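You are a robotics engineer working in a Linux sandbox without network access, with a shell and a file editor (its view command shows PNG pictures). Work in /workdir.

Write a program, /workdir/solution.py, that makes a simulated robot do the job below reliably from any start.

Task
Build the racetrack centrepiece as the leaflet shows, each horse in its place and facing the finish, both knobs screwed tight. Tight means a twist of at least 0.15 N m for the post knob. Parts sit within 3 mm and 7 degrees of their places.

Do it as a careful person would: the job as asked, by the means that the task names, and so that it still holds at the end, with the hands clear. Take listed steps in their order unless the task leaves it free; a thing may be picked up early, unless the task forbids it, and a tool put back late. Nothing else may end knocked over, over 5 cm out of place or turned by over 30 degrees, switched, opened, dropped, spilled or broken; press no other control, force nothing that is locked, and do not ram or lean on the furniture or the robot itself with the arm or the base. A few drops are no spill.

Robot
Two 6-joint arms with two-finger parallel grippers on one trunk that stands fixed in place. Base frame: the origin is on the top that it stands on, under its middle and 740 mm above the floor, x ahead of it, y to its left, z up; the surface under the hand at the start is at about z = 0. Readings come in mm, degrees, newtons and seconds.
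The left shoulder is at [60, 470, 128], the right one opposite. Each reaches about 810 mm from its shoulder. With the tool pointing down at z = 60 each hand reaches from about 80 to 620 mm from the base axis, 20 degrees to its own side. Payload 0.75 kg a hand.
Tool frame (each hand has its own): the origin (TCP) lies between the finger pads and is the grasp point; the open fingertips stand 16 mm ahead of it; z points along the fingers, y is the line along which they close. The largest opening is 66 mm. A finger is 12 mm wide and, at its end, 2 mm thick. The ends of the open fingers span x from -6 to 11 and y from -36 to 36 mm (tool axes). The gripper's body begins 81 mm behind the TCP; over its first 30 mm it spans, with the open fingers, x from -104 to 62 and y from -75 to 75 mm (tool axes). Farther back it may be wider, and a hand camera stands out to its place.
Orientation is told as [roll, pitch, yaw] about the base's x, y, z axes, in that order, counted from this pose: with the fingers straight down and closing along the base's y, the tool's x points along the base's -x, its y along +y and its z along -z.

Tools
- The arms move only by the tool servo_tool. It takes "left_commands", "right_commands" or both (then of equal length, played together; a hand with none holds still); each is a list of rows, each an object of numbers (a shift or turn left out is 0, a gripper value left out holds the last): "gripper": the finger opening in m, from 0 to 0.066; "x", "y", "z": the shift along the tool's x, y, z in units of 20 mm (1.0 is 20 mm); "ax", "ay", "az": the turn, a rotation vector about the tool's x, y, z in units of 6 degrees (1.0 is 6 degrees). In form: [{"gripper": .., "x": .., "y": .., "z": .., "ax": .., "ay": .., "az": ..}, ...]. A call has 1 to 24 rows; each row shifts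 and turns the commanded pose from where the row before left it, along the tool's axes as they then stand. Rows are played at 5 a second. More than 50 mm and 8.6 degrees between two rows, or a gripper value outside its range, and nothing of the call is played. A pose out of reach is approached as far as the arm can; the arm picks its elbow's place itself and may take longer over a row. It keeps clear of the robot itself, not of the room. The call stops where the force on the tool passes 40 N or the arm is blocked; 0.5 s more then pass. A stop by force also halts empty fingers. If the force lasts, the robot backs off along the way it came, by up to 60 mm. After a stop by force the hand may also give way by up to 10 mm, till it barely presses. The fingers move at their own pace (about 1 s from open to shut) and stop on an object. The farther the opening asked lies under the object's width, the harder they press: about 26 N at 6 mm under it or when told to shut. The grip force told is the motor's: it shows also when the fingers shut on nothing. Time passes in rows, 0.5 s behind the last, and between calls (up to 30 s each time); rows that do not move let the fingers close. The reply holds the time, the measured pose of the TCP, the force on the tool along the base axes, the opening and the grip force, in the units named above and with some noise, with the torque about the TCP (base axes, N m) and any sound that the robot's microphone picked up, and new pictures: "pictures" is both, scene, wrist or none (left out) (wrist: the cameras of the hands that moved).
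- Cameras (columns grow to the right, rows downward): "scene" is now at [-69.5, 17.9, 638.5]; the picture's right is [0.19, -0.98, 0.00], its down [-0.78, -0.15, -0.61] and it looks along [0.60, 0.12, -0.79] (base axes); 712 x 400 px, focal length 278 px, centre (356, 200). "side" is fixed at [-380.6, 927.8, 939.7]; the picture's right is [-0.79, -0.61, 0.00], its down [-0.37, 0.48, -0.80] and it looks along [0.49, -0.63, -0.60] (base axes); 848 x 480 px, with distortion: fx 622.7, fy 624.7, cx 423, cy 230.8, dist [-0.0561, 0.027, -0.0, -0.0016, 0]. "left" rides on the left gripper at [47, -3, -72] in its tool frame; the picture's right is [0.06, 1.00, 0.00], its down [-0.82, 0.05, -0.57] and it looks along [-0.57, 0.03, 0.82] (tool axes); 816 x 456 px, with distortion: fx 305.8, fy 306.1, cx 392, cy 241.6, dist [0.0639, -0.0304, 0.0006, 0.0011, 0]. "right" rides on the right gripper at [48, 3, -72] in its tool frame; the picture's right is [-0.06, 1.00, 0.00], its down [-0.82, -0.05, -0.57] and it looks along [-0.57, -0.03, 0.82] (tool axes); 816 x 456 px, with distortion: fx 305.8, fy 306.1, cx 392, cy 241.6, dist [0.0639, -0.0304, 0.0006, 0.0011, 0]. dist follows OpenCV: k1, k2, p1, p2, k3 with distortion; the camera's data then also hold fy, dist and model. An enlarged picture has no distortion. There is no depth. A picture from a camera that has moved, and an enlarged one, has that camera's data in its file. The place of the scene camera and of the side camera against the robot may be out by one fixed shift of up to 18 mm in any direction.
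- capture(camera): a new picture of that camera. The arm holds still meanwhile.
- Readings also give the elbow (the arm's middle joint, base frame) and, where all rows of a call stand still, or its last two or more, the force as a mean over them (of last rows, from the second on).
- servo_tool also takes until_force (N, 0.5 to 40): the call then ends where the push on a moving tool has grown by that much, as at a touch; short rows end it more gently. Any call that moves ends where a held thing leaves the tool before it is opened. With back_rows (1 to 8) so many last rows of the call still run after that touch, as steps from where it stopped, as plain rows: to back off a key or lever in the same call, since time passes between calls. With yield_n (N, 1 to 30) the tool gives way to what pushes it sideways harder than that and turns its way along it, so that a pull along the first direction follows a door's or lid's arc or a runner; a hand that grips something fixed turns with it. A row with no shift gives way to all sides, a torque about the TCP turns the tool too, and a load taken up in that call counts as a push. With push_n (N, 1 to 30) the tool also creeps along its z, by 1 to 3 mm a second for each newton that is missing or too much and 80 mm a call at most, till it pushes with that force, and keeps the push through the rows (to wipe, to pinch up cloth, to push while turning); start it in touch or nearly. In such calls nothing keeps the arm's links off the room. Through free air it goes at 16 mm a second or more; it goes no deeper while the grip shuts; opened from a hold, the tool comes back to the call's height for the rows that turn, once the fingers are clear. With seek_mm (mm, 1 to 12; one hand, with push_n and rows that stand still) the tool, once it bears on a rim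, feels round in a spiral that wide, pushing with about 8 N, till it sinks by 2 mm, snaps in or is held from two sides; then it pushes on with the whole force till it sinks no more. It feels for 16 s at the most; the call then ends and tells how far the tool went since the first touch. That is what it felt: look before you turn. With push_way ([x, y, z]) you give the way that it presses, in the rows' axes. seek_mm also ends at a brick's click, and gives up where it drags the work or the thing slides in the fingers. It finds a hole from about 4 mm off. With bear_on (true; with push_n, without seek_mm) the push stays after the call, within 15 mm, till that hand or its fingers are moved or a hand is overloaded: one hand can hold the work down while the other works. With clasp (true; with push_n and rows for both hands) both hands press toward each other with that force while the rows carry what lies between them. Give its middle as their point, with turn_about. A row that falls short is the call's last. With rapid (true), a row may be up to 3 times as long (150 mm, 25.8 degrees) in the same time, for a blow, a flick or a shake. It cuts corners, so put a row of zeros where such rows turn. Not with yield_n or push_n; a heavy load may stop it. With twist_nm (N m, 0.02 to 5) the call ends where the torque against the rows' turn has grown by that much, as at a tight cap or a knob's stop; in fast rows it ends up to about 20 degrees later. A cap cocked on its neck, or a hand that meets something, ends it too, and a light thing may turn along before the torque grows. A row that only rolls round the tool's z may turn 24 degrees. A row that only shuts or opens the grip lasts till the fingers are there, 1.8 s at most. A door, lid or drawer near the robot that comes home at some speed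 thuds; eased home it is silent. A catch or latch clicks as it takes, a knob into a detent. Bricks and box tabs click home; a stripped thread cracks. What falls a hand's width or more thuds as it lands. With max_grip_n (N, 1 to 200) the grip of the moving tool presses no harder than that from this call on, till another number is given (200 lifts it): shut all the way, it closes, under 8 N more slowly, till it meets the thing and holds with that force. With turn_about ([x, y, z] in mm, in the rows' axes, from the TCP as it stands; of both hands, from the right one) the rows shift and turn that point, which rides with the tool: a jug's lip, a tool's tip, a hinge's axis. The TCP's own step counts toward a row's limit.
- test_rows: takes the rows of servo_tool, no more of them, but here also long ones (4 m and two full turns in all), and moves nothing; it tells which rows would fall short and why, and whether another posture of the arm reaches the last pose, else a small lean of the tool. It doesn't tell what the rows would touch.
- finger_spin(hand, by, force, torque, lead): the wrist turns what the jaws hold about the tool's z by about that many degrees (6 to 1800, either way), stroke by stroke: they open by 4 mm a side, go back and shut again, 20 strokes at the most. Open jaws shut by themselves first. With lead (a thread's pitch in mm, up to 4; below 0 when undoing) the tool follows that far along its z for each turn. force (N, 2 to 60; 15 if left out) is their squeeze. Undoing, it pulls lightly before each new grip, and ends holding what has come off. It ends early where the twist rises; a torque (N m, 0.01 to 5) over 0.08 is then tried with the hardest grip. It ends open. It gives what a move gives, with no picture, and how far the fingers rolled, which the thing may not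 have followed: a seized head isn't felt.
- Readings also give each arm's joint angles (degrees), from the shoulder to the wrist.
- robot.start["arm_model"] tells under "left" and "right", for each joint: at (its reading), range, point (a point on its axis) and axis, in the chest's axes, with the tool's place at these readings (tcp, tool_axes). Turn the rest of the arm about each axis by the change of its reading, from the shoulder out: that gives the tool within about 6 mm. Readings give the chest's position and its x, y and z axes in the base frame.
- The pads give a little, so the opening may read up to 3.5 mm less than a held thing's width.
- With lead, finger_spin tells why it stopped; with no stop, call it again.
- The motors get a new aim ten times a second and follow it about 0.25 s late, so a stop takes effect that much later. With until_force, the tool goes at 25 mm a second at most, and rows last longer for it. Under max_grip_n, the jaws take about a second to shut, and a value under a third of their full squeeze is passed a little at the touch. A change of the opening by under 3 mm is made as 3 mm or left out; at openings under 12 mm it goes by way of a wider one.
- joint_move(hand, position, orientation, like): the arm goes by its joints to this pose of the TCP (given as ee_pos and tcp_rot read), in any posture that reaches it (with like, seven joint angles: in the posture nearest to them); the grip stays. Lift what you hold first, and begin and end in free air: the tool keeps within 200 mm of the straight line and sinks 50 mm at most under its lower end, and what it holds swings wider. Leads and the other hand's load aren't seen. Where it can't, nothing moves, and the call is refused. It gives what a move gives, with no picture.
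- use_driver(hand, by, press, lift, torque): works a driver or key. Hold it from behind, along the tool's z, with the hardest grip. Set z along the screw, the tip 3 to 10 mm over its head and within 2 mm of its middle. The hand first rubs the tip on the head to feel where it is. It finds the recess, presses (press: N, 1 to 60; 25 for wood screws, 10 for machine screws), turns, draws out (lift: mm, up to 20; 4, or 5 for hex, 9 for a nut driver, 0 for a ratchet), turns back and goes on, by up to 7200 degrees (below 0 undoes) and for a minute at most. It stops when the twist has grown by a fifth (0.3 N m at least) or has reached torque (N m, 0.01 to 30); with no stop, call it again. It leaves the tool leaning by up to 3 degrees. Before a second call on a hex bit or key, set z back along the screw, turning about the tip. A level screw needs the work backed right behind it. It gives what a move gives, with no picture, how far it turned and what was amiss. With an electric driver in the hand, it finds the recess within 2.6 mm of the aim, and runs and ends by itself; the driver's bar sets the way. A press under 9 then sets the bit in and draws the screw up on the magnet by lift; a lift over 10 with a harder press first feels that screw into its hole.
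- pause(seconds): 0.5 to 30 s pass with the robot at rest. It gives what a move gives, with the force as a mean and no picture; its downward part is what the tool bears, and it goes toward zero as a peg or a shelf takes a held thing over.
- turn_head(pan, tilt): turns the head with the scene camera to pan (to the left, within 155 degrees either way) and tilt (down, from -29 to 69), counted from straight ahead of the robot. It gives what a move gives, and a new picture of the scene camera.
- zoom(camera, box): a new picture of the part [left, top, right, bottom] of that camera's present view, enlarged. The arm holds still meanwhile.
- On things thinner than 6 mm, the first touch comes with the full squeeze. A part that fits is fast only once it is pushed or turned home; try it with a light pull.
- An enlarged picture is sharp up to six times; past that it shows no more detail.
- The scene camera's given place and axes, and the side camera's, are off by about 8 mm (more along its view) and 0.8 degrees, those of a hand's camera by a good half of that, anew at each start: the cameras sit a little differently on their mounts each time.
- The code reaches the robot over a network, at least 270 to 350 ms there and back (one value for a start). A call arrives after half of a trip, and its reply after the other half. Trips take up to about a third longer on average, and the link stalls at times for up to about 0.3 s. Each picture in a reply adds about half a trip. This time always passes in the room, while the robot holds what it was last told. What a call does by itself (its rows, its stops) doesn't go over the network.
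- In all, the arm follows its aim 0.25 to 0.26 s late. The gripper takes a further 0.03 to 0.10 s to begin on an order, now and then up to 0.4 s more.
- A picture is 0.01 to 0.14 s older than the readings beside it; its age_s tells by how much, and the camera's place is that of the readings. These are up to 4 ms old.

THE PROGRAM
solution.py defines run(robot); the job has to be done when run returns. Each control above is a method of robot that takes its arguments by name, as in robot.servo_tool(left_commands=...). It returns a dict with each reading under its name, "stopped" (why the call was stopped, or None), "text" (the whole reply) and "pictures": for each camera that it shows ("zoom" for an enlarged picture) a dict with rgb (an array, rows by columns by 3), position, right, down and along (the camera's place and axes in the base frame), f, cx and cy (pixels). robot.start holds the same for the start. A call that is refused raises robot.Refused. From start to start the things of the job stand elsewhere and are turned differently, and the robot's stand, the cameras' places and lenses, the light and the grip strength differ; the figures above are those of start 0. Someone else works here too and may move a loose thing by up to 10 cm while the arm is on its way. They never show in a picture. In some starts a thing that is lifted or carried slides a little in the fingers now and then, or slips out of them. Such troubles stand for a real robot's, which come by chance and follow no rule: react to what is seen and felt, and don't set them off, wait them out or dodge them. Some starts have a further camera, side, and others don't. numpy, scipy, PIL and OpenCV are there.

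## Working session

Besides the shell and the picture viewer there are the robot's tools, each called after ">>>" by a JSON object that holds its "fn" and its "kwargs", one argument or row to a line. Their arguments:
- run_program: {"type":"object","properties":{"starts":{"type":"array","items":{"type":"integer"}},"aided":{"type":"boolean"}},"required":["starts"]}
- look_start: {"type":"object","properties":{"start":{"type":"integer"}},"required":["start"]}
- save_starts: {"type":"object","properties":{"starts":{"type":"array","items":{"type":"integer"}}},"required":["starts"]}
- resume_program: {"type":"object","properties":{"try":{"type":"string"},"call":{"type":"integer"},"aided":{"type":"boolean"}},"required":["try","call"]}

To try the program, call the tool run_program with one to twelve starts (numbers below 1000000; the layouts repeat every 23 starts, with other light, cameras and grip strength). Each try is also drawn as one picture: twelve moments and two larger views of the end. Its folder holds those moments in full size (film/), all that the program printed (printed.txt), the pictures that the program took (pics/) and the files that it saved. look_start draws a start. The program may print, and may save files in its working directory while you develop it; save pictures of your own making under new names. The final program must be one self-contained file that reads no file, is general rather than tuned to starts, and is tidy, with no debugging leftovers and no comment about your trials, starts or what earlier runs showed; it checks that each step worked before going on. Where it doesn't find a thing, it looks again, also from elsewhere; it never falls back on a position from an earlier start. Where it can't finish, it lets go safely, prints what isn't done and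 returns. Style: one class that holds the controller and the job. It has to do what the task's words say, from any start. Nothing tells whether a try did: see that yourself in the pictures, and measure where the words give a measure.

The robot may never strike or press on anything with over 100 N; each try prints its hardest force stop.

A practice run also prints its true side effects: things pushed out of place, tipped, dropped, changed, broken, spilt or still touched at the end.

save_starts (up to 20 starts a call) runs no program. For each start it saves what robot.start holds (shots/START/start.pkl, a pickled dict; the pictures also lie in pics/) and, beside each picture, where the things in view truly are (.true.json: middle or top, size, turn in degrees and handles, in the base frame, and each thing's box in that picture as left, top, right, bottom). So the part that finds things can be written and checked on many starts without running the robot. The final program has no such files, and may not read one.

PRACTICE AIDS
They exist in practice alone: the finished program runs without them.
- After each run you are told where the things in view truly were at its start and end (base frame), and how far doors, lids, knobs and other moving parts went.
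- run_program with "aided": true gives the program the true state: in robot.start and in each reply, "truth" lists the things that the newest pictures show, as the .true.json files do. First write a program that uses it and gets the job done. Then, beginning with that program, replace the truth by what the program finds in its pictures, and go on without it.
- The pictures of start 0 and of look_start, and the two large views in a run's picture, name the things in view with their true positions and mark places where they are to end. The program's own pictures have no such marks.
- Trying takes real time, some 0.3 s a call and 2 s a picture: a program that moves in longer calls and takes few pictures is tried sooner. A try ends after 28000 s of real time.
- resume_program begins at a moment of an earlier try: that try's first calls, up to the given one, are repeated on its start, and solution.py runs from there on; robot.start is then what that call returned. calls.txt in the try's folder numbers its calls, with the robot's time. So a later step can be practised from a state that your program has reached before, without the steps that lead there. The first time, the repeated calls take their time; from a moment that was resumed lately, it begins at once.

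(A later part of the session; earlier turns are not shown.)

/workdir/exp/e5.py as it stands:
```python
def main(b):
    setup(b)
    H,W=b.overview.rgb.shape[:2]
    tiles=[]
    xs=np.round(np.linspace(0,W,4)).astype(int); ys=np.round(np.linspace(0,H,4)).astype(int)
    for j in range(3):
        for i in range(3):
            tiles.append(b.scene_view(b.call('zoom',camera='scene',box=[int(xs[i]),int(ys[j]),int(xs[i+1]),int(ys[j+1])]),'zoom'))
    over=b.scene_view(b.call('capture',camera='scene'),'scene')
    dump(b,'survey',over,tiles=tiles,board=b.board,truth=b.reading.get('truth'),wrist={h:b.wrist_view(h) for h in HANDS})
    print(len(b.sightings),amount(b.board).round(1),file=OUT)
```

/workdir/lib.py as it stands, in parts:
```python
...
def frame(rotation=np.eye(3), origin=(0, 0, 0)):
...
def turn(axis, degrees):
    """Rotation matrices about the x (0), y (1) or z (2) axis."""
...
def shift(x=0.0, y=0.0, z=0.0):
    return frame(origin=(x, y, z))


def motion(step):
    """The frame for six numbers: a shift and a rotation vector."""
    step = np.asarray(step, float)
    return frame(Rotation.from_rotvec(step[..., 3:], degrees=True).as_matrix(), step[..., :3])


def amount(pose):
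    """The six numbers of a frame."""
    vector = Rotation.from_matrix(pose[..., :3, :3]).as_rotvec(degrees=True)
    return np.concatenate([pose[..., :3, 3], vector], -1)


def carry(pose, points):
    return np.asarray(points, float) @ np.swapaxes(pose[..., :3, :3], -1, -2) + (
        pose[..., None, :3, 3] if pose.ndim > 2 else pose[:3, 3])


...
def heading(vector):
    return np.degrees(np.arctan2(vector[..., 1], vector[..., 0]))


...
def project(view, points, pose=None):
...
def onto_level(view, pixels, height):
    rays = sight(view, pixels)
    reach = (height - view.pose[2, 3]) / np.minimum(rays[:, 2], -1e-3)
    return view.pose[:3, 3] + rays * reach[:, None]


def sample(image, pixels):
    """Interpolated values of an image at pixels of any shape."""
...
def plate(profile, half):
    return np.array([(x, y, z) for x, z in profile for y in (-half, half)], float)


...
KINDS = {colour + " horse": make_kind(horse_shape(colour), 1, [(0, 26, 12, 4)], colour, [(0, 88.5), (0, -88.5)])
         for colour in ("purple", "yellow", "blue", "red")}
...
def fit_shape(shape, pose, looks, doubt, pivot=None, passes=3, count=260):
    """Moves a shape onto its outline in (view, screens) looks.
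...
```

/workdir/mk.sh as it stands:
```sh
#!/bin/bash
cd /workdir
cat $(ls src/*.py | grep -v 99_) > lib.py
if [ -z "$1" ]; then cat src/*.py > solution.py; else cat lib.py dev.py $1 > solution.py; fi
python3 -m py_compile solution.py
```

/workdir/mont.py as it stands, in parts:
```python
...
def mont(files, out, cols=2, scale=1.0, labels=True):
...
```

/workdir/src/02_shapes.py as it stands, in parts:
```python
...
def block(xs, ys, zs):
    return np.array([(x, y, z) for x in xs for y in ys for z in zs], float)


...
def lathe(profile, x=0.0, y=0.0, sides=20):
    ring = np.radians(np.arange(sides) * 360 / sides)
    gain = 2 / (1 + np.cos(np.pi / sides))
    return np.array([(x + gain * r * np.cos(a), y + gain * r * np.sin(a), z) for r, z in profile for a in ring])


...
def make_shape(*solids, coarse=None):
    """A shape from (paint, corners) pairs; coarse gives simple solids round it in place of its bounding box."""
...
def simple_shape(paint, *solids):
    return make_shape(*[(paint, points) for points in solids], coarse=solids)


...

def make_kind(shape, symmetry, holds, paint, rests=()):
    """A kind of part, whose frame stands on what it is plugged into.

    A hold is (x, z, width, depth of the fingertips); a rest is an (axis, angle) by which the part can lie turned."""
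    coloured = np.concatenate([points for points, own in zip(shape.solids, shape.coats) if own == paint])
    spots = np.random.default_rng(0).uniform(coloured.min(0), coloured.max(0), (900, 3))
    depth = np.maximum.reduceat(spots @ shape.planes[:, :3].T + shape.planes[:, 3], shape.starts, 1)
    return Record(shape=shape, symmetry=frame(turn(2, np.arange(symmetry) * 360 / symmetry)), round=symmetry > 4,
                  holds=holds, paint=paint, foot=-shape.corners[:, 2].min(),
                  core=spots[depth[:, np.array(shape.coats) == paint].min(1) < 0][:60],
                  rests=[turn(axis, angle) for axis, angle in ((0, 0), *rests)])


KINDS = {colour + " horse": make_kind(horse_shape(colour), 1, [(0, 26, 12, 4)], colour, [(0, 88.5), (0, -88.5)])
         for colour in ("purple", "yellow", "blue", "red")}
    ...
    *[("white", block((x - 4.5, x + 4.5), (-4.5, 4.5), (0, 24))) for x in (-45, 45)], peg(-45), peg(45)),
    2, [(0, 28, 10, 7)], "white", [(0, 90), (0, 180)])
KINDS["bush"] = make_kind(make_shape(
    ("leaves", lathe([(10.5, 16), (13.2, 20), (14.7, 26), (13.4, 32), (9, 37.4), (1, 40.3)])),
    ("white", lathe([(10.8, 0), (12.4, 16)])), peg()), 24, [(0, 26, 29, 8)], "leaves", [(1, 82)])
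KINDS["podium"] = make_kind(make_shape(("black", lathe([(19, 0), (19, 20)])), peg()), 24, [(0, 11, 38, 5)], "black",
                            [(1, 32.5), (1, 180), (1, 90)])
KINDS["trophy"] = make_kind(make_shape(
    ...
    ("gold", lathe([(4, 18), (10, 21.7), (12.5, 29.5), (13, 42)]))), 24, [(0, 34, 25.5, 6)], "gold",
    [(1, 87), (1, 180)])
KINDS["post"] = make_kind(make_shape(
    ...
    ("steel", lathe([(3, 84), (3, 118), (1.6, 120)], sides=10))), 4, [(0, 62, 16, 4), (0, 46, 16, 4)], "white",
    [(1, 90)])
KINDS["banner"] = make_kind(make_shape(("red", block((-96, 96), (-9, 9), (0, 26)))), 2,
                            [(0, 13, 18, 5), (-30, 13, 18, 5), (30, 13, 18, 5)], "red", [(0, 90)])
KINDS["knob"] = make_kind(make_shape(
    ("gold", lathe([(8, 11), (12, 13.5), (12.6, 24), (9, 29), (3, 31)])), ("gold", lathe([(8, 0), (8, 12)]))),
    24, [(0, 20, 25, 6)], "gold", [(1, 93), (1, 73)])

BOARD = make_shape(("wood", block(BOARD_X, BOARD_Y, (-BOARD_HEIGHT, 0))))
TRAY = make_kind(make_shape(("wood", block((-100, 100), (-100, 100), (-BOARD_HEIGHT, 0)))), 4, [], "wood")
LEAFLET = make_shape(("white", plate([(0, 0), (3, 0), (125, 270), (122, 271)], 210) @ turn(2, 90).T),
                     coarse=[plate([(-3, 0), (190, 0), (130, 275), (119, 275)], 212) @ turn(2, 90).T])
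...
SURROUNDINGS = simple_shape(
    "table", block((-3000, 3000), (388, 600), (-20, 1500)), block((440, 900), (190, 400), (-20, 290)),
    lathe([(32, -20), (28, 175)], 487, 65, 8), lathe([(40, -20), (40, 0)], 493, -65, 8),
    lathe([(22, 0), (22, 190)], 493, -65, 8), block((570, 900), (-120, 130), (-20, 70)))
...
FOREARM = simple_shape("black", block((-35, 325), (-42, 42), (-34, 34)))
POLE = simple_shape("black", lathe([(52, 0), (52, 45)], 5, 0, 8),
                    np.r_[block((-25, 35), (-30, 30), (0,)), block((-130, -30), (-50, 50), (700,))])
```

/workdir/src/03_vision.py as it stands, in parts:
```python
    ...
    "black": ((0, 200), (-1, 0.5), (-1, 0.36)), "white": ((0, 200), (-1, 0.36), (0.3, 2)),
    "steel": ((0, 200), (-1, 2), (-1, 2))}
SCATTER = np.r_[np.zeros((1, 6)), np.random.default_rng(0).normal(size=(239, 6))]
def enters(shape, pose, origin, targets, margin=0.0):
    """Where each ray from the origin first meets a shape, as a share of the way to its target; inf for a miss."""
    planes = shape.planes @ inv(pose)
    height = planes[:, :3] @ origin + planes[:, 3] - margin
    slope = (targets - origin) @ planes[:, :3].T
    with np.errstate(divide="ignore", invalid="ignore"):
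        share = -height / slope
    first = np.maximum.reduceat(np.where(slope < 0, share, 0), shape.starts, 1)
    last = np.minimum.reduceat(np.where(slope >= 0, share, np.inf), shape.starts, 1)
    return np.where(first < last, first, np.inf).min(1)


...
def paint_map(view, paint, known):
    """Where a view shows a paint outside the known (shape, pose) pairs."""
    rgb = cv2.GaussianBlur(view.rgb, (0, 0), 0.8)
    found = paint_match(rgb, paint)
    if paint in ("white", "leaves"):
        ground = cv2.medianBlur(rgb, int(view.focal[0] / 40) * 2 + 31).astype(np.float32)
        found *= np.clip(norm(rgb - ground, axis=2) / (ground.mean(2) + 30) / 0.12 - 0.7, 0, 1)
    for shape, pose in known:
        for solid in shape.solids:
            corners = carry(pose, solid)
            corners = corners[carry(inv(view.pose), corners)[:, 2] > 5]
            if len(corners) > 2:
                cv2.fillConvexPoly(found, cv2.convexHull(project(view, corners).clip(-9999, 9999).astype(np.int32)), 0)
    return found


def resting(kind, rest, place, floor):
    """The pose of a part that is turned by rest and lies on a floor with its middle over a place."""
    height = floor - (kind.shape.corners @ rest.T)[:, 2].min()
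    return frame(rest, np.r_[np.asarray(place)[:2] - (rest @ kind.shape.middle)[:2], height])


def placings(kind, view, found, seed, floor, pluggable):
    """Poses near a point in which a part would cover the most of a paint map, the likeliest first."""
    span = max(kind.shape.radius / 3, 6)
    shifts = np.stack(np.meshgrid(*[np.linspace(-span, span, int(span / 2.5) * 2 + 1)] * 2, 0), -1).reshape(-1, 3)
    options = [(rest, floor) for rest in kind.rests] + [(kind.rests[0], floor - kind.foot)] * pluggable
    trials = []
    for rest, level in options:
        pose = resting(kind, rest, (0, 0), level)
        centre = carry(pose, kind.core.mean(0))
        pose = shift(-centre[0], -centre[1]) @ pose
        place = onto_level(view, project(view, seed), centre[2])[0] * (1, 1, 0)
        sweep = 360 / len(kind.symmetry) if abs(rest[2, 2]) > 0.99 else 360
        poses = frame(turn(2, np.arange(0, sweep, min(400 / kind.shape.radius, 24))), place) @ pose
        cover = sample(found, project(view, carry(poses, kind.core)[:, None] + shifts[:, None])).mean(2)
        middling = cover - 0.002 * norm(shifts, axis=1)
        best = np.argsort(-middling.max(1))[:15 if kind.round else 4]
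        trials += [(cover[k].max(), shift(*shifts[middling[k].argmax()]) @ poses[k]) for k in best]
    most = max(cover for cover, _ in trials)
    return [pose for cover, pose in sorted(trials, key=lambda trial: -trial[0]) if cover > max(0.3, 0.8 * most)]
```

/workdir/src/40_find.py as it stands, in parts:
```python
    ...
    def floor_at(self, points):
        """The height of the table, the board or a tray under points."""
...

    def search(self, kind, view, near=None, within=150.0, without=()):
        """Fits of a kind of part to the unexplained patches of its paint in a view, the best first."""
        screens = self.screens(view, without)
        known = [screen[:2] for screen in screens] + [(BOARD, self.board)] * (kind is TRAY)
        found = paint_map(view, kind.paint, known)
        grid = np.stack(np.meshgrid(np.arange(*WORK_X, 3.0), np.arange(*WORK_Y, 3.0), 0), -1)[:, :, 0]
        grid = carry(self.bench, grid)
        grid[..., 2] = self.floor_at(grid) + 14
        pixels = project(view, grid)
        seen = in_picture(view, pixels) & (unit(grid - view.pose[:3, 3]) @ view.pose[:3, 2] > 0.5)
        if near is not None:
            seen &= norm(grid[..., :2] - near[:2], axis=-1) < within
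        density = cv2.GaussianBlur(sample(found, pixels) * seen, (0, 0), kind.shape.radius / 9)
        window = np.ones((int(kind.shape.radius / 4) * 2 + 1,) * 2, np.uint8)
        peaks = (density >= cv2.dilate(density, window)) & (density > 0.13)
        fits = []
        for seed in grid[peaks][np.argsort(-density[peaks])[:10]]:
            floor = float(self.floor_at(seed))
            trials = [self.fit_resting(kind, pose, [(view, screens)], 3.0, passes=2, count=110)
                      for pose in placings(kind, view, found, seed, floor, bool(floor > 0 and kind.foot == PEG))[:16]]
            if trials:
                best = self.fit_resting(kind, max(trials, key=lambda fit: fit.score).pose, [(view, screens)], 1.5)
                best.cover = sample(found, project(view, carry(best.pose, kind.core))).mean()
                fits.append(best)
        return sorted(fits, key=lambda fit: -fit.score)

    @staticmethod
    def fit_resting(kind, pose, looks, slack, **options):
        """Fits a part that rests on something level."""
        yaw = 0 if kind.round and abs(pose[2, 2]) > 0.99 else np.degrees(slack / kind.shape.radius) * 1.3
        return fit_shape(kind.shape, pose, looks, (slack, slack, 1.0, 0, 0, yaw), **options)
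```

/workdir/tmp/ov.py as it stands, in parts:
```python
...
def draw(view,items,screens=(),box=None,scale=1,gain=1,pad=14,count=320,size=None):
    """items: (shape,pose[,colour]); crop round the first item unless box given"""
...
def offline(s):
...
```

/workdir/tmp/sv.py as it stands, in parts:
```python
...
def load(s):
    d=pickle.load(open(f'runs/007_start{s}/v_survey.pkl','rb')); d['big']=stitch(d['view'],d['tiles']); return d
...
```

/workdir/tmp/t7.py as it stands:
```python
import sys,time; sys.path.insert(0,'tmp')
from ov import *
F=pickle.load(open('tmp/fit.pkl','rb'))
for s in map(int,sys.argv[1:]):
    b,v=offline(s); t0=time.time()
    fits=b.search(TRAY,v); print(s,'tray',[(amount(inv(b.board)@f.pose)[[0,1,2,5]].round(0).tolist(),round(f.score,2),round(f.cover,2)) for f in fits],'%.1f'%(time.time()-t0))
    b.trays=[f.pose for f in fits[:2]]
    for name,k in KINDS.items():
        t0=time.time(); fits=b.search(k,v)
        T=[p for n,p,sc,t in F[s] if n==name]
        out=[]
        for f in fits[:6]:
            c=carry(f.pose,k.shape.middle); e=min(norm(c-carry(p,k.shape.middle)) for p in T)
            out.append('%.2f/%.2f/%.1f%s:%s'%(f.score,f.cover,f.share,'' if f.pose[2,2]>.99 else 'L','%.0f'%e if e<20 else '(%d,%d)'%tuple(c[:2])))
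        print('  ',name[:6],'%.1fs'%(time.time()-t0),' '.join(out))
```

```bash
cd /workdir && python3 - <<'E'
p='src/02_shapes.py'; s=open(p).read()
old=s[s.index('POLE = '):]
s=s.replace(old,'''POLE = simple_shape("black", lathe([(52, 0), (52, 45)], 5, 0, 8),
                    np.r_[block((-25, 35), (-30, 30), (0,)), block((-80, 0), (-40, 40), (400,))],
                    np.r_[block((-80, 0), (-40, 40), (400,)), block((-130, -30), (-50, 50), (700,))])

''')
open(p,'w').write(s)
p='src/03_vision.py'; s=open(p).read()
s=s.replace("np.where(first < last, first, np.inf).min(1)","np.where((first > 0) & (first < last), first, np.inf).min(1)")
s=s.replace('''            corners = corners[carry(inv(view.pose), corners)[:, 2] > 5]
            if len(corners) > 2:
''','''            if carry(inv(view.pose), corners)[:, 2].min() > 5:
''')
open(p,'w').write(s)
E
./mk.sh exp/e5.py; python3 tmp/t7.py 23 29
```

```text
23 tray [([-451.0, -89.0, 0.0, 90.0], np.float64(0.54), np.float32(0.87)), ([244.0, 35.0, -1.0, 100.0], np.float64(0.11), np.float32(0.7))] 0.6
   purple 0.2s 0.70/0.93/1.0:1
   yellow 0.5s 0.72/0.97/1.0:11 0.17/0.54/0.8:(640,316) 0.16/0.53/1.0:(607,427) 0.15/0.41/1.0:(501,522)
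   blue h 0.3s 0.70/0.91/1.0:1
   red ho 0.5s 0.73/0.99/1.0:1 0.29/0.86/1.0L:(565,-343) 0.27/0.90/1.0L:(576,-226)
   fence 2.2s 0.58/0.96/1.0:(716,-185) 0.53/0.83/1.0:3 0.50/0.73/1.0L:(581,-163) 0.45/0.87/0.9L:(794,404) 0.39/0.66/0.8:(260,-598) 0.39/0.93/1.0L:(739,-374)
   bush 1.2s 0.73/0.63/1.0:2 0.63/0.62/1.0:1 0.23/0.67/1.0L:(444,204) 0.23/0.30/1.0L:(263,219) 0.23/0.40/1.0L:(505,201) 0.20/0.36/1.0L:(423,-96)
   podium 1.5s 0.76/0.94/1.0L:8 0.65/0.76/0.5L:(19,692) 0.49/0.93/0.6L:(252,-635) 0.41/0.69/0.5L:(14,713) 0.40/1.00/1.0L:(688,-593) 0.37/0.58/1.0L:(718,-213)
   trophy 1.4s 0.44/0.97/1.0L:(466,-217) 0.29/0.97/1.0L:(323,-35) 0.27/1.00/1.0L:(328,6) 0.25/1.00/1.0L:(372,143) 0.24/1.00/1.0L:(307,-83) 0.23/0.99/1.0L:(339,207)
   post 1.5s 0.42/0.85/1.0L:(383,386) 0.42/0.99/1.0L:(747,-191) 0.41/0.76/0.8:(250,-557) 0.40/0.96/0.9L:(780,405) 0.36/0.92/1.0L:(722,-401) 0.33/0.92/1.0L:(530,-522)
   banner 1.3s 0.86/0.91/1.0L:9 0.84/0.88/1.0L:11 0.21/0.41/1.0L:(406,-238)
   knob 1.3s 0.50/1.00/1.0L:(465,-219) 0.36/1.00/1.0L:(328,-2) 0.25/1.00/1.0L:(335,89) 0.24/0.99/1.0L:(306,201) 0.24/1.00/1.0L:(342,195) 0.23/0.98/1.0L:(338,114)
29 tray [([-451.0, -46.0, -3.0, 147.0], np.float64(0.52), np.float32(0.71)), ([255.0, -1.0, -2.0, 96.0], np.float64(0.14), np.float32(0.71))] 0.5
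   purple 0.2s 0.75/0.92/1.0:1
   yellow 0.5s 0.70/0.90/1.0:1 0.14/0.38/1.0:(518,288) 0.14/0.41/1.0:(524,353) 0.13/0.58/1.0:(441,439)
   blue h 0.2s 0.84/0.92/1.0:9
   red ho 0.5s 0.76/0.97/1.0:1 0.26/0.88/1.0:(540,-290) 0.26/0.77/1.0L:(623,-413)
   fence 2.1s 0.78/0.99/1.0:20 0.72/0.60/0.5:(610,223) 0.62/0.93/1.0:14 0.46/0.83/1.0L:(474,-713) 0.43/0.78/1.0L:(246,-719) 0.35/0.76/1.0L:(657,-421)
   bush 1.4s 0.67/0.74/1.0:1 0.62/0.67/1.0:2 0.28/0.52/1.0:(215,123) 0.24/0.49/1.0L:(206,-188) 0.23/0.47/1.0L:(434,-192) 0.22/0.61/1.0L:(394,111)
   podium 1.6s 0.64/1.00/1.0L:6 0.41/1.00/1.0L:(703,275) 0.40/1.00/1.0L:(201,-631) 0.36/1.00/1.0L:(672,-677) 0.35/0.59/1.0L:(447,-311) 0.34/0.98/1.0L:(298,-722)
   trophy 1.4s 0.79/0.91/1.0L:15 0.40/1.00/1.0L:(381,-338) 0.36/1.00/1.0L:(379,-326) 0.24/0.65/1.0L:(343,-203) 0.23/0.68/1.0L:(294,115) 0.22/0.70/1.0L:(362,-6)
   post 1.5s 0.43/0.78/1.0L:(182,341) 0.42/0.84/1.0L:(496,-682) 0.40/0.76/1.0L:(306,249) 0.39/0.87/1.0L:(664,-415) 0.36/0.67/1.0L:(643,-624) 0.36/0.52/1.0:(225,-660)
   banner 0.9s 0.83/0.91/1.0:3 0.20/0.45/1.0L:(336,-376)
   knob 1.4s 0.80/0.78/1.0L:(532,287) 0.73/0.83/1.0L:1 0.65/0.91/1.0L:(466,459) 0.60/1.00/1.0L:(381,-307) 0.46/1.00/1.0L:(383,-356) 0.26/0.71/1.0L:(352,-10)
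```

```bash
cd /workdir && python3 - <<'E'
p='src/02_shapes.py'; s=open(p).read()
s=s.replace('def make_kind(shape, symmetry, holds, paint, rests=()):','def make_kind(shape, symmetry, holds, paint, rests):')
s=s.replace('''a rest is an (axis, angle) by which the part can lie turned."""''','''rests are the (axis, angle) turns by which it can lie,
    the usual one first."""''')
s=s.replace("for axis, angle in ((0, 0), *rests)]","for axis, angle in rests]")
s=s.replace("[(0, 88.5), (0, -88.5)]","[UPRIGHT, (0, 88.5), (0, -88.5)]").replace("[(0, 90), (0, 180)]","[UPRIGHT, (0, 90), (0, 180)]")
s=s.replace("[(1, 82)]","[UPRIGHT, (1, 82)]").replace("[(1, 32.5),","[UPRIGHT, (1, 32.5),").replace("[(1, 87),","[UPRIGHT, (1, 87),")
s=s.replace("    [(1, 90)])","    [UPRIGHT, (1, 90)])").replace('"red", [(0, 90)])','"red", [UPRIGHT, (0, 90)])').replace("[(1, 93), (1, 73)]","[(1, 93), UPRIGHT, (1, 73)]")
s=s.replace('4, [], "wood")','4, [], "tray", [UPRIGHT])').replace('TRAY = make_kind(make_shape(("wood"','TRAY = make_kind(make_shape(("tray"')
s=s.replace('KINDS = {colour','UPRIGHT = (0, 0)\nKINDS = {colour')
s=s.replace("< 0][:60]","< 0][:120]")
open(p,'w').write(s)
p='src/03_vision.py'; s=open(p).read()
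s=s.replace('''    "steel": (''','''    "tray": ((0, 200), (0.33, 2), (0.1, 2)), "steel": (''')
s=s.replace('''    if paint in ("white", "leaves"):
        ground = cv2.medianBlur(rgb, int(view.focal[0] / 40) * 2 + 31).astype(np.float32)
''','''    if paint != "tray":
        shrink = min(view.pose[2, 3] / view.focal[0] / 5, 1)
        ground = cv2.medianBlur(cv2.resize(rgb, None, fx=shrink, fy=shrink, interpolation=cv2.INTER_AREA), 21)
        ground = cv2.resize(ground, rgb.shape[1::-1]).astype(np.float32)
''')
old=s[s.index('def placings'):]
new='''def placings(kind, view, found, seed, floor):
    """Poses near a point in which a part would cover the most of a paint map, each with a handicap for rare rests."""
    span = max(kind.shape.radius / 3, 6)
    shifts = np.stack(np.meshgrid(*[np.linspace(-span, span, min(int(span / 2.5), 8) * 2 + 1)] * 2, 0), -1).reshape(-1, 3)
    trials = []
    for order, rest in enumerate(kind.rests):
        plugged = floor > 0 and rest[2, 2] > 0.99
        pose = resting(kind, rest, (0, 0), floor - kind.foot * plugged)
        centre = carry(pose, kind.core.mean(0))
        place = onto_level(view, project(view, seed), centre[2])[0] * (1, 1, 0)
        sweep = 360 / len(kind.symmetry) if abs(rest[2, 2]) > 0.99 else 360
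        poses = frame(turn(2, np.arange(0, sweep, min(400 / kind.shape.radius, 24))), place) @ shift(*-centre[:2]) @ pose
        cover = sample(found, project(view, carry(poses, kind.core)[:, None] + shifts[:, None])).mean(2)
        cover -= 0.001 * norm(shifts, axis=1)
        for k in np.argsort(-cover.max(1))[:15 if kind.round else 4]:
            trials.append((cover[k].max(), shift(*shifts[cover[k].argmax()]) @ poses[k], 0.1 * (order > 0)))
    most = max(trial[0] for trial in trials)
    return [trial[1:] for trial in trials if trial[0] > max(0.3, 0.75 * most)]
'''
s=s.replace(old,new)
open(p,'w').write(s)
p='src/40_find.py'; s=open(p).read()
old=s[s.index('        fits = []\n'):s.index('    @staticmethod\n    def fit_resting')]
new='''        fits = []
        for seed in grid[peaks][np.argsort(-density[peaks])[:10]]:
            trials = [(self.fit_resting(kind, pose, looks, 3.0, passes=2, count=110), handicap)
                      for pose, handicap in placings(kind, view, found, seed, float(self.floor_at(seed)))]
            if trials:
                best, handicap = max(trials, key=lambda trial: trial[0].score - trial[1])
                best = self.fit_resting(kind, best.pose, looks, 1.5)
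                best.cover = sample(found, project(view, carry(best.pose, kind.core))).mean()
                best.worth = best.score - handicap - 0.4 * max(0.8 - best.share, 0) - 0.5 * max(0.6 - best.cover, 0)
                fits.append(best)
        return sorted(fits, key=lambda fit: -fit.worth)

'''
s=s.replace(old,new)
s=s.replace('''    def search(self, kind, view, near=None, within=150.0, without=()):
        """Fits of a kind of part to the unexplained patches of its paint in a view, the best first."""
        screens = self.screens(view, without)
        known = [screen[:2] for screen in screens] + [(BOARD, self.board)] * (kind is TRAY)
''','''    def search(self, kind, views, near=None, within=150.0, without=()):
        """Fits of a kind of part to the unexplained patches of its paint in the first view, the best first."""
        looks = [(view, self.screens(view, without)) for view in views]
        view, screens = looks[0]
        known = [screen[:2] for screen in screens] + [(SURROUNDINGS, self.bench)] + [(BOARD, self.board)] * (kind is TRAY)
''')
open(p,'w').write(s)
E
./mk.sh exp/e5.py
cat > tmp/t9.py <<'E'
import sys,time; sys.path.insert(0,'tmp')
from ov import *
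F=pickle.load(open('tmp/fit.pkl','rb')); ims=[]
for s in range(23,34):
    b,v=offline(s)
    fits=b.search(TRAY,[v]); print(s,'tray',[(amount(inv(b.board)@f.pose)[[0,1,2,5]].round(0).tolist(),'%.2f %.2f'%(f.score,f.cover)) for f in fits])
    for f in fits[:2]:
        P=min(f.pose@TRAY.symmetry,key=lambda P:abs(amount(inv(b.board)@P)[5]))
        L=[(n[:4],*(inv(P)@p)[:3,3].round(0)) for n,p,sc,t in F[s] if sc>.55 and abs((inv(P)@p)[:2,3]).max()<100]
        print('    ',' '.join('%s(%d,%d,%d)'%l for l in L))
    if s in(23,26,29,31): ims.append(draw(v,[(LEAFLET,b.leaflet)],size=(700,450),pad=60))
mont(ims,'tmp/a.png',2)
E
python3 tmp/t9.py
```

```text
23 tray [([203.0, 46.0, -2.0, 177.0], '0.59 0.94'), ([-453.0, -103.0, -2.0, 180.0], '0.45 0.77')]
     red (-45,11,1) blue(-45,-89,1) yell(-45,60,1) purp(-45,-40,1)
     fenc(30,-64,3) fenc(30,-14,3) fenc(30,36,3) fenc(30,85,3) post(-70,-39,3) post(-70,41,3)
24 tray [([198.0, 63.0, -2.0, 90.0], '0.74 0.96'), ([-434.0, -56.0, -2.0, -178.0], '0.64 0.75')]
     red (-45,22,0) blue(-45,-78,0) yell(-45,72,0) purp(-45,-28,0)
     fenc(29,-78,2) fenc(29,-28,2) fenc(29,21,2) fenc(29,71,2) post(-71,-53,2) post(-71,27,2)
25 tray [([183.0, 27.0, -2.0, 170.0], '0.65 0.95'), ([-438.0, 13.0, -1.0, 84.0], '0.58 0.81')]
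     red (-45,11,1) blue(-45,-89,1) yell(-45,61,1) purp(-45,-39,1)
     fenc(30,-78,2) fenc(30,-29,2) fenc(20,10,2) fenc(29,71,2) post(-71,-53,2) post(-71,26,2)
26 tray [([179.0, 14.0, -1.0, 98.0], '0.69 0.96'), ([-465.0, -47.0, -4.0, 96.0], '0.64 0.84'), ([283.0, 268.0, -2.0, 180.0], '0.16 0.33')]
     red (-45,23,0) blue(-45,-77,0) yell(-44,72,0) purp(-45,-27,0)
     fenc(31,-79,4) fenc(31,-29,4) fenc(31,20,4) fenc(31,71,4) post(-70,-54,4) post(-69,26,4)
27 tray [([199.0, -5.0, -1.0, 90.0], '0.73 0.94'), ([-456.0, -13.0, -1.0, 179.0], '0.63 0.73')]
     red (-45,22,0) blue(-45,-78,0) yell(-45,72,0) purp(-45,-28,0)
     fenc(29,-78,1) fenc(29,-28,1) fenc(29,21,1) fenc(28,71,1) post(-71,-53,1) post(-71,27,1)
28 tray [([-476.0, -38.0, -4.0, 160.0], '0.76 0.81'), ([207.0, -70.0, -2.0, 86.0], '0.72 0.93'), ([253.0, 137.0, -1.0, 127.0], '0.07 0.37')]
     fenc(32,-82,4) fenc(31,-32,4) fenc(31,18,4) fenc(25,73,4) post(-69,-57,4) post(-69,23,4)
     red (-46,14,2) blue(-46,-86,2) yell(-46,64,2) purp(-46,-36,2) podi(58,59,3)
29 tray [([200.0, 3.0, -2.0, -180.0], '0.66 0.92'), ([-451.0, -46.0, -2.0, 147.0], '0.52 0.69')]
     red (-45,14,1) blue(-45,-86,1) yell(-45,64,1) purp(-45,-36,1)
     fenc(30,-56,2) fenc(24,-5,2) fenc(26,57,2) post(-70,-81,2) post(-70,-1,2)
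30 tray [([179.0, 54.0, -2.0, 93.0], '0.66 0.96'), ([-451.0, 4.0, -2.0, 91.0], '0.60 0.89')]
     red (-45,12,1) blue(-45,-88,1) yell(-45,62,1) purp(-45,-38,1)
     fenc(30,-79,2) fenc(29,-29,2) fenc(29,21,2) fenc(29,71,2) post(-71,-53,2) post(-71,27,2)
31 tray [([196.0, -6.0, -2.0, 92.0], '0.66 0.96'), ([-453.0, 25.0, -2.0, 173.0], '0.52 0.69')]
     red (-46,16,2) blue(-46,-84,2) yell(-46,65,2) purp(-46,-34,2)
     fenc(30,-69,2) fenc(30,-19,2) fenc(30,30,2) fenc(30,81,2) post(-70,-44,2) post(-71,36,2)
32 tray [([-497.0, -47.0, -2.0, 158.0], '0.84 0.83'), ([185.0, 19.0, -2.0, 92.0], '0.51 0.93')]
     fenc(23,-78,2) fenc(30,-30,2) fenc(31,19,2) fenc(24,78,2) post(-70,-55,2) post(-70,25,2)
     red (-51,13,0) blue(-52,-87,0) yell(-52,63,0) purp(-52,-37,0)
33 tray [([200.0, -5.0, -2.0, 90.0], '0.73 0.96'), ([-460.0, -5.0, -2.0, 90.0], '0.60 0.78')]
     red (-45,22,0) blue(-45,-77,0) yell(-45,72,0) purp(-45,-27,0)
     fenc(29,-78,1) fenc(29,-28,1) fenc(19,46,1) fenc(29,72,1) post(-72,-53,1) post(-71,27,1)
```

View /workdir/tmp/a.png

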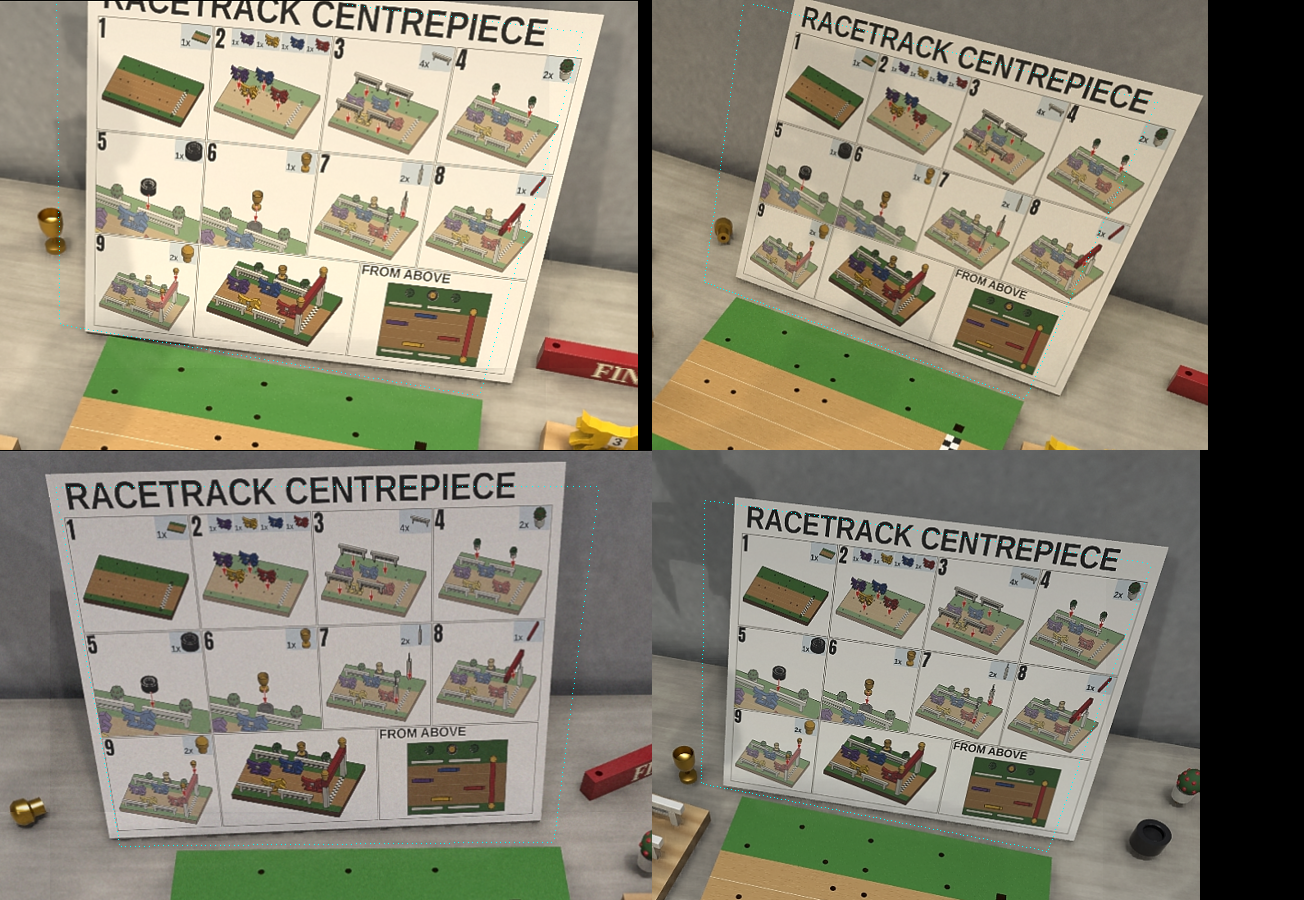

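```bash
cd /workdir && cat > tmp/t10.py <<'E'
import sys,time; sys.path.insert(0,'tmp')
from ov import *
F=pickle.load(open('tmp/fit.pkl','rb')); D=[]
for s in range(23,34):
    b,v=offline(s); L={}
    for n,p,sc,t in F[s]:
        if n in('red horse','post'): L.setdefault(n,[]).append(p)
    R=L['red horse'][0]@shift(45,-17,0); P=sorted(L['post'],key=lambda p:p[0,3]); d=P[1][:3,3]-P[0][:3,3]
    Lf=frame(turn(2,heading(d)-90),P[0][:3,3])@shift(70,53,0)
    for T in (R,Lf): T[2,3]=18
    D.append((b,v,R,Lf,b.screens(v)+[(KINDS[n].shape,p,1.) for n,p,sc,t in F[s]]))
for which in (2,3):
  for w,dd,h in [(200,200,18),(200,206,18),(200,210,18),(200,214,18),(196,210,18),(204,210,18),(200,210,16),(200,210,20),(200,200,16),(200,200,20)]:
    sh=make_shape(('tray',block((-w/2,w/2),(-dd/2,dd/2),(-h,0)))); o=[]
    for d in D:
        P=d[which].copy(); P[2,3]=h
        f=fit_shape(sh,P,[(d[1],d[4])],(4,5,0.5,0,0,1.5),passes=4); o.append([f.score,*amount(inv(d[which])@f.pose)[:3]])
    print(which,w,dd,h,np.mean(o,0),np.median(o,0))
E
python3 tmp/t10.py
cat > tmp/t11.py <<'E'
import sys,time; sys.path.insert(0,'tmp')
from ov import *
D=[offline(s) for s in range(23,34)]
for w,H,lean in [(420,297,24),(420,297,20),(420,297,15),(420,297,18),(420,297,22),(420,305,20),(424,300,20)]:
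    y,z=H*np.sin(np.radians(lean)),H*np.cos(np.radians(lean))
    sh=make_shape(("white", plate([(0, 0), (2, 0), (y+2, z-1), (y, z)], w/2) @ turn(2, 90).T)); o=[]
    for b,v in D:
        sc=[s for s in b.screens(v) if s[0] is not LEAFLET]+[(BOARD,b.board,0.)]
        f=max((fit_shape(sh,b.leaflet@motion([x,y,0,0,0,a]),[(v,sc)],(8,8,0,0,0,2),passes=4) for x in(-25,0,25) for y in (0,25) for a in(-2.5,2.5)),key=lambda f:f.score)
        o.append([f.score,*amount(inv(b.board)@f.pose)[[0,1,5]]])
    print(w,H,lean,np.array(o)[:,0])
E
python3 tmp/t11.py
```

```text
2 200 200 18 [ 0.74 -0.01 -3.55 -0.11] [ 0.75  0.   -4.94 -0.04]
2 200 206 18 [ 0.72  0.06 -2.36 -0.22] [ 0.73  0.09 -2.34 -0.22]
2 200 210 18 [ 0.71  0.05 -0.38 -0.2 ] [ 0.72  0.04 -0.32 -0.17]
2 200 214 18 [ 0.68  0.05  1.6  -0.19] [ 0.7   0.05  1.66 -0.15]
2 196 210 18 [ 0.6   1.76 -0.49  0.02] [ 0.57  1.65 -0.49  0.06]
2 204 210 18 [ 0.53 -1.96 -0.36 -0.22] [ 0.54 -1.93 -0.37 -0.21]
2 200 210 16 [ 0.67  0.43 -0.64 -1.55] [ 0.66  0.43 -0.62 -1.57]
2 200 210 20 [ 0.56 -0.4  -0.11  1.2 ] [ 0.57 -0.36 -0.07  1.2 ]
2 200 200 16 [ 0.68  0.39 -2.07 -1.5 ] [ 0.69  0.39 -2.38 -1.53]
2 200 200 20 [ 0.68 -0.81 -5.03  1.58] [ 0.67 -0.61 -4.95  1.46]
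3 200 200 18 [ 0.8   0.83  0.19 -0.1 ] [ 0.81  0.68  0.06 -0.07]
3 200 206 18 [ 0.73  0.74  2.9  -0.2 ] [ 0.75  0.65  3.   -0.21]
3 200 210 18 [ 0.66  0.77  4.88 -0.18] [ 0.66  0.63  4.97 -0.21]
3 200 214 18 [ 0.64  0.78  6.87 -0.16] [ 0.64  0.63  6.95 -0.17]
3 196 210 18 [ 0.53 -1.14  4.84 -0.05] [ 0.52 -0.99  4.93 -0.07]
3 204 210 18 [ 0.52 -1.32  4.81  0.04] [ 0.52 -1.41  4.86  0.03]
3 200 210 16 [ 0.63  0.55  4.72 -1.59] [ 0.62  0.54  4.73 -1.59]
3 200 210 20 [0.52 0.91 4.98 1.59] [0.53 0.77 5.09 1.54]
3 200 200 16 [ 0.77  0.53  0.31 -1.66] [ 0.78  0.52 -0.18 -1.7 ]
3 200 200 20 [0.7  0.97 0.3  1.7 ] [0.72 0.85 0.26 1.67]
420 297 24 [0.53 0.58 0.54 0.74 0.55 0.56 0.56 0.55 0.58 0.42 0.5 ]
420 297 20 [0.51 0.57 0.54 0.69 0.54 0.55 0.47 0.54 0.41 0.43 0.52]
420 297 15 [0.46 0.5  0.5  0.61 0.48 0.48 0.4  0.5  0.39 0.44 0.45]
420 297 18 [0.45 0.53 0.51 0.61 0.43 0.47 0.45 0.46 0.47 0.41 0.42]
420 297 22 [0.46 0.55 0.54 0.66 0.55 0.58 0.56 0.53 0.44 0.45 0.5 ]
420 305 20 [0.5  0.51 0.53 0.56 0.5  0.45 0.59 0.43 0.43 0.45 0.37]
424 300 20 [0.47 0.53 0.42 0.53 0.46 0.37 0.51 0.4  0.52 0.42 0.36]
```

```bash
cd /workdir && cat > tmp/t11.py <<'E'
import sys,time; sys.path.insert(0,'tmp')
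from ov import *
D=[offline(s) for s in (26,29,31,30)]
ims=[]
for w,H,lean in [(420,297,22),(420,315,25),(420,330,28),(410,297,22),(430,305,25),(420,285,18)]:
    y,z=H*np.sin(np.radians(lean)),H*np.cos(np.radians(lean))
    sh=make_shape(("white", plate([(0, 0), (1, 0), (y+1, z-.5), (y, z)], w/2) @ turn(2, 90).T)); o=[]
    for b,v in D:
        sc=[s for s in b.screens(v) if s[0] is not LEAFLET]+[(BOARD,b.board,0.)]
        f=max((fit_shape(sh,b.leaflet@motion([x,y,0,0,0,a]),[(v,sc)],(8,8,1,3,0,2),pivot=b.leaflet@motion([x,y,0,0,0,a]),passes=5) for x in(-30,-10,10,30) for y in (0,25) for a in(-2.5,2.5)),key=lambda f:f.score)
        o.append([f.score,*amount(inv(b.board)@f.pose)[[0,1,3,5]]])
        if H==297 and w==420: ims.append(draw(v,[(sh,f.pose)],size=(700,450),pad=20))
    print(w,H,lean,np.array(o).round(2).tolist())
mont(ims,'tmp/a.png',2)
E
python3 tmp/t11.py
```

```text
420 297 22 [[0.81, -134.78, 213.18, -8.04, -0.48], [0.85, -174.94, 205.39, -8.2, 2.46], [0.86, -137.26, 198.81, -8.09, 2.51], [0.87, -148.16, 208.72, -8.02, -1.41]]
420 315 25 [[0.73, -127.19, 195.99, -4.71, -0.48], [0.84, -170.08, 190.27, -4.59, 2.49], [0.66, -132.52, 186.99, -4.25, 2.57], [0.9, -142.98, 195.6, -4.05, -1.06]]
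420 330 28 [[0.76, -127.33, 198.9, -1.17, -0.6], [0.91, -170.04, 189.95, -1.71, 2.5], [0.65, -132.53, 186.9, -1.31, 2.57], [0.9, -142.91, 192.47, -1.74, -0.87]]
410 297 22 [[0.79, -122.19, 207.99, -1.0, -0.59], [0.68, -174.65, 201.17, -4.48, 2.47], [0.73, -137.16, 193.68, -4.94, 2.52], [0.69, -136.17, 204.19, -6.49, -0.66]]
430 305 25 [[0.82, -131.74, 201.65, -8.76, -0.41], [0.75, -170.64, 197.21, -7.76, 2.44], [0.78, -132.59, 191.92, -7.18, 2.59], [0.75, -144.68, 199.82, -7.72, -1.39]]
420 285 18 [[0.72, -127.44, 199.85, -10.93, -0.38], [0.72, -170.06, 189.93, -11.65, 2.48], [0.68, -132.48, 187.98, -10.72, 2.6], [0.68, -142.96, 196.11, -10.85, -0.76]]
```

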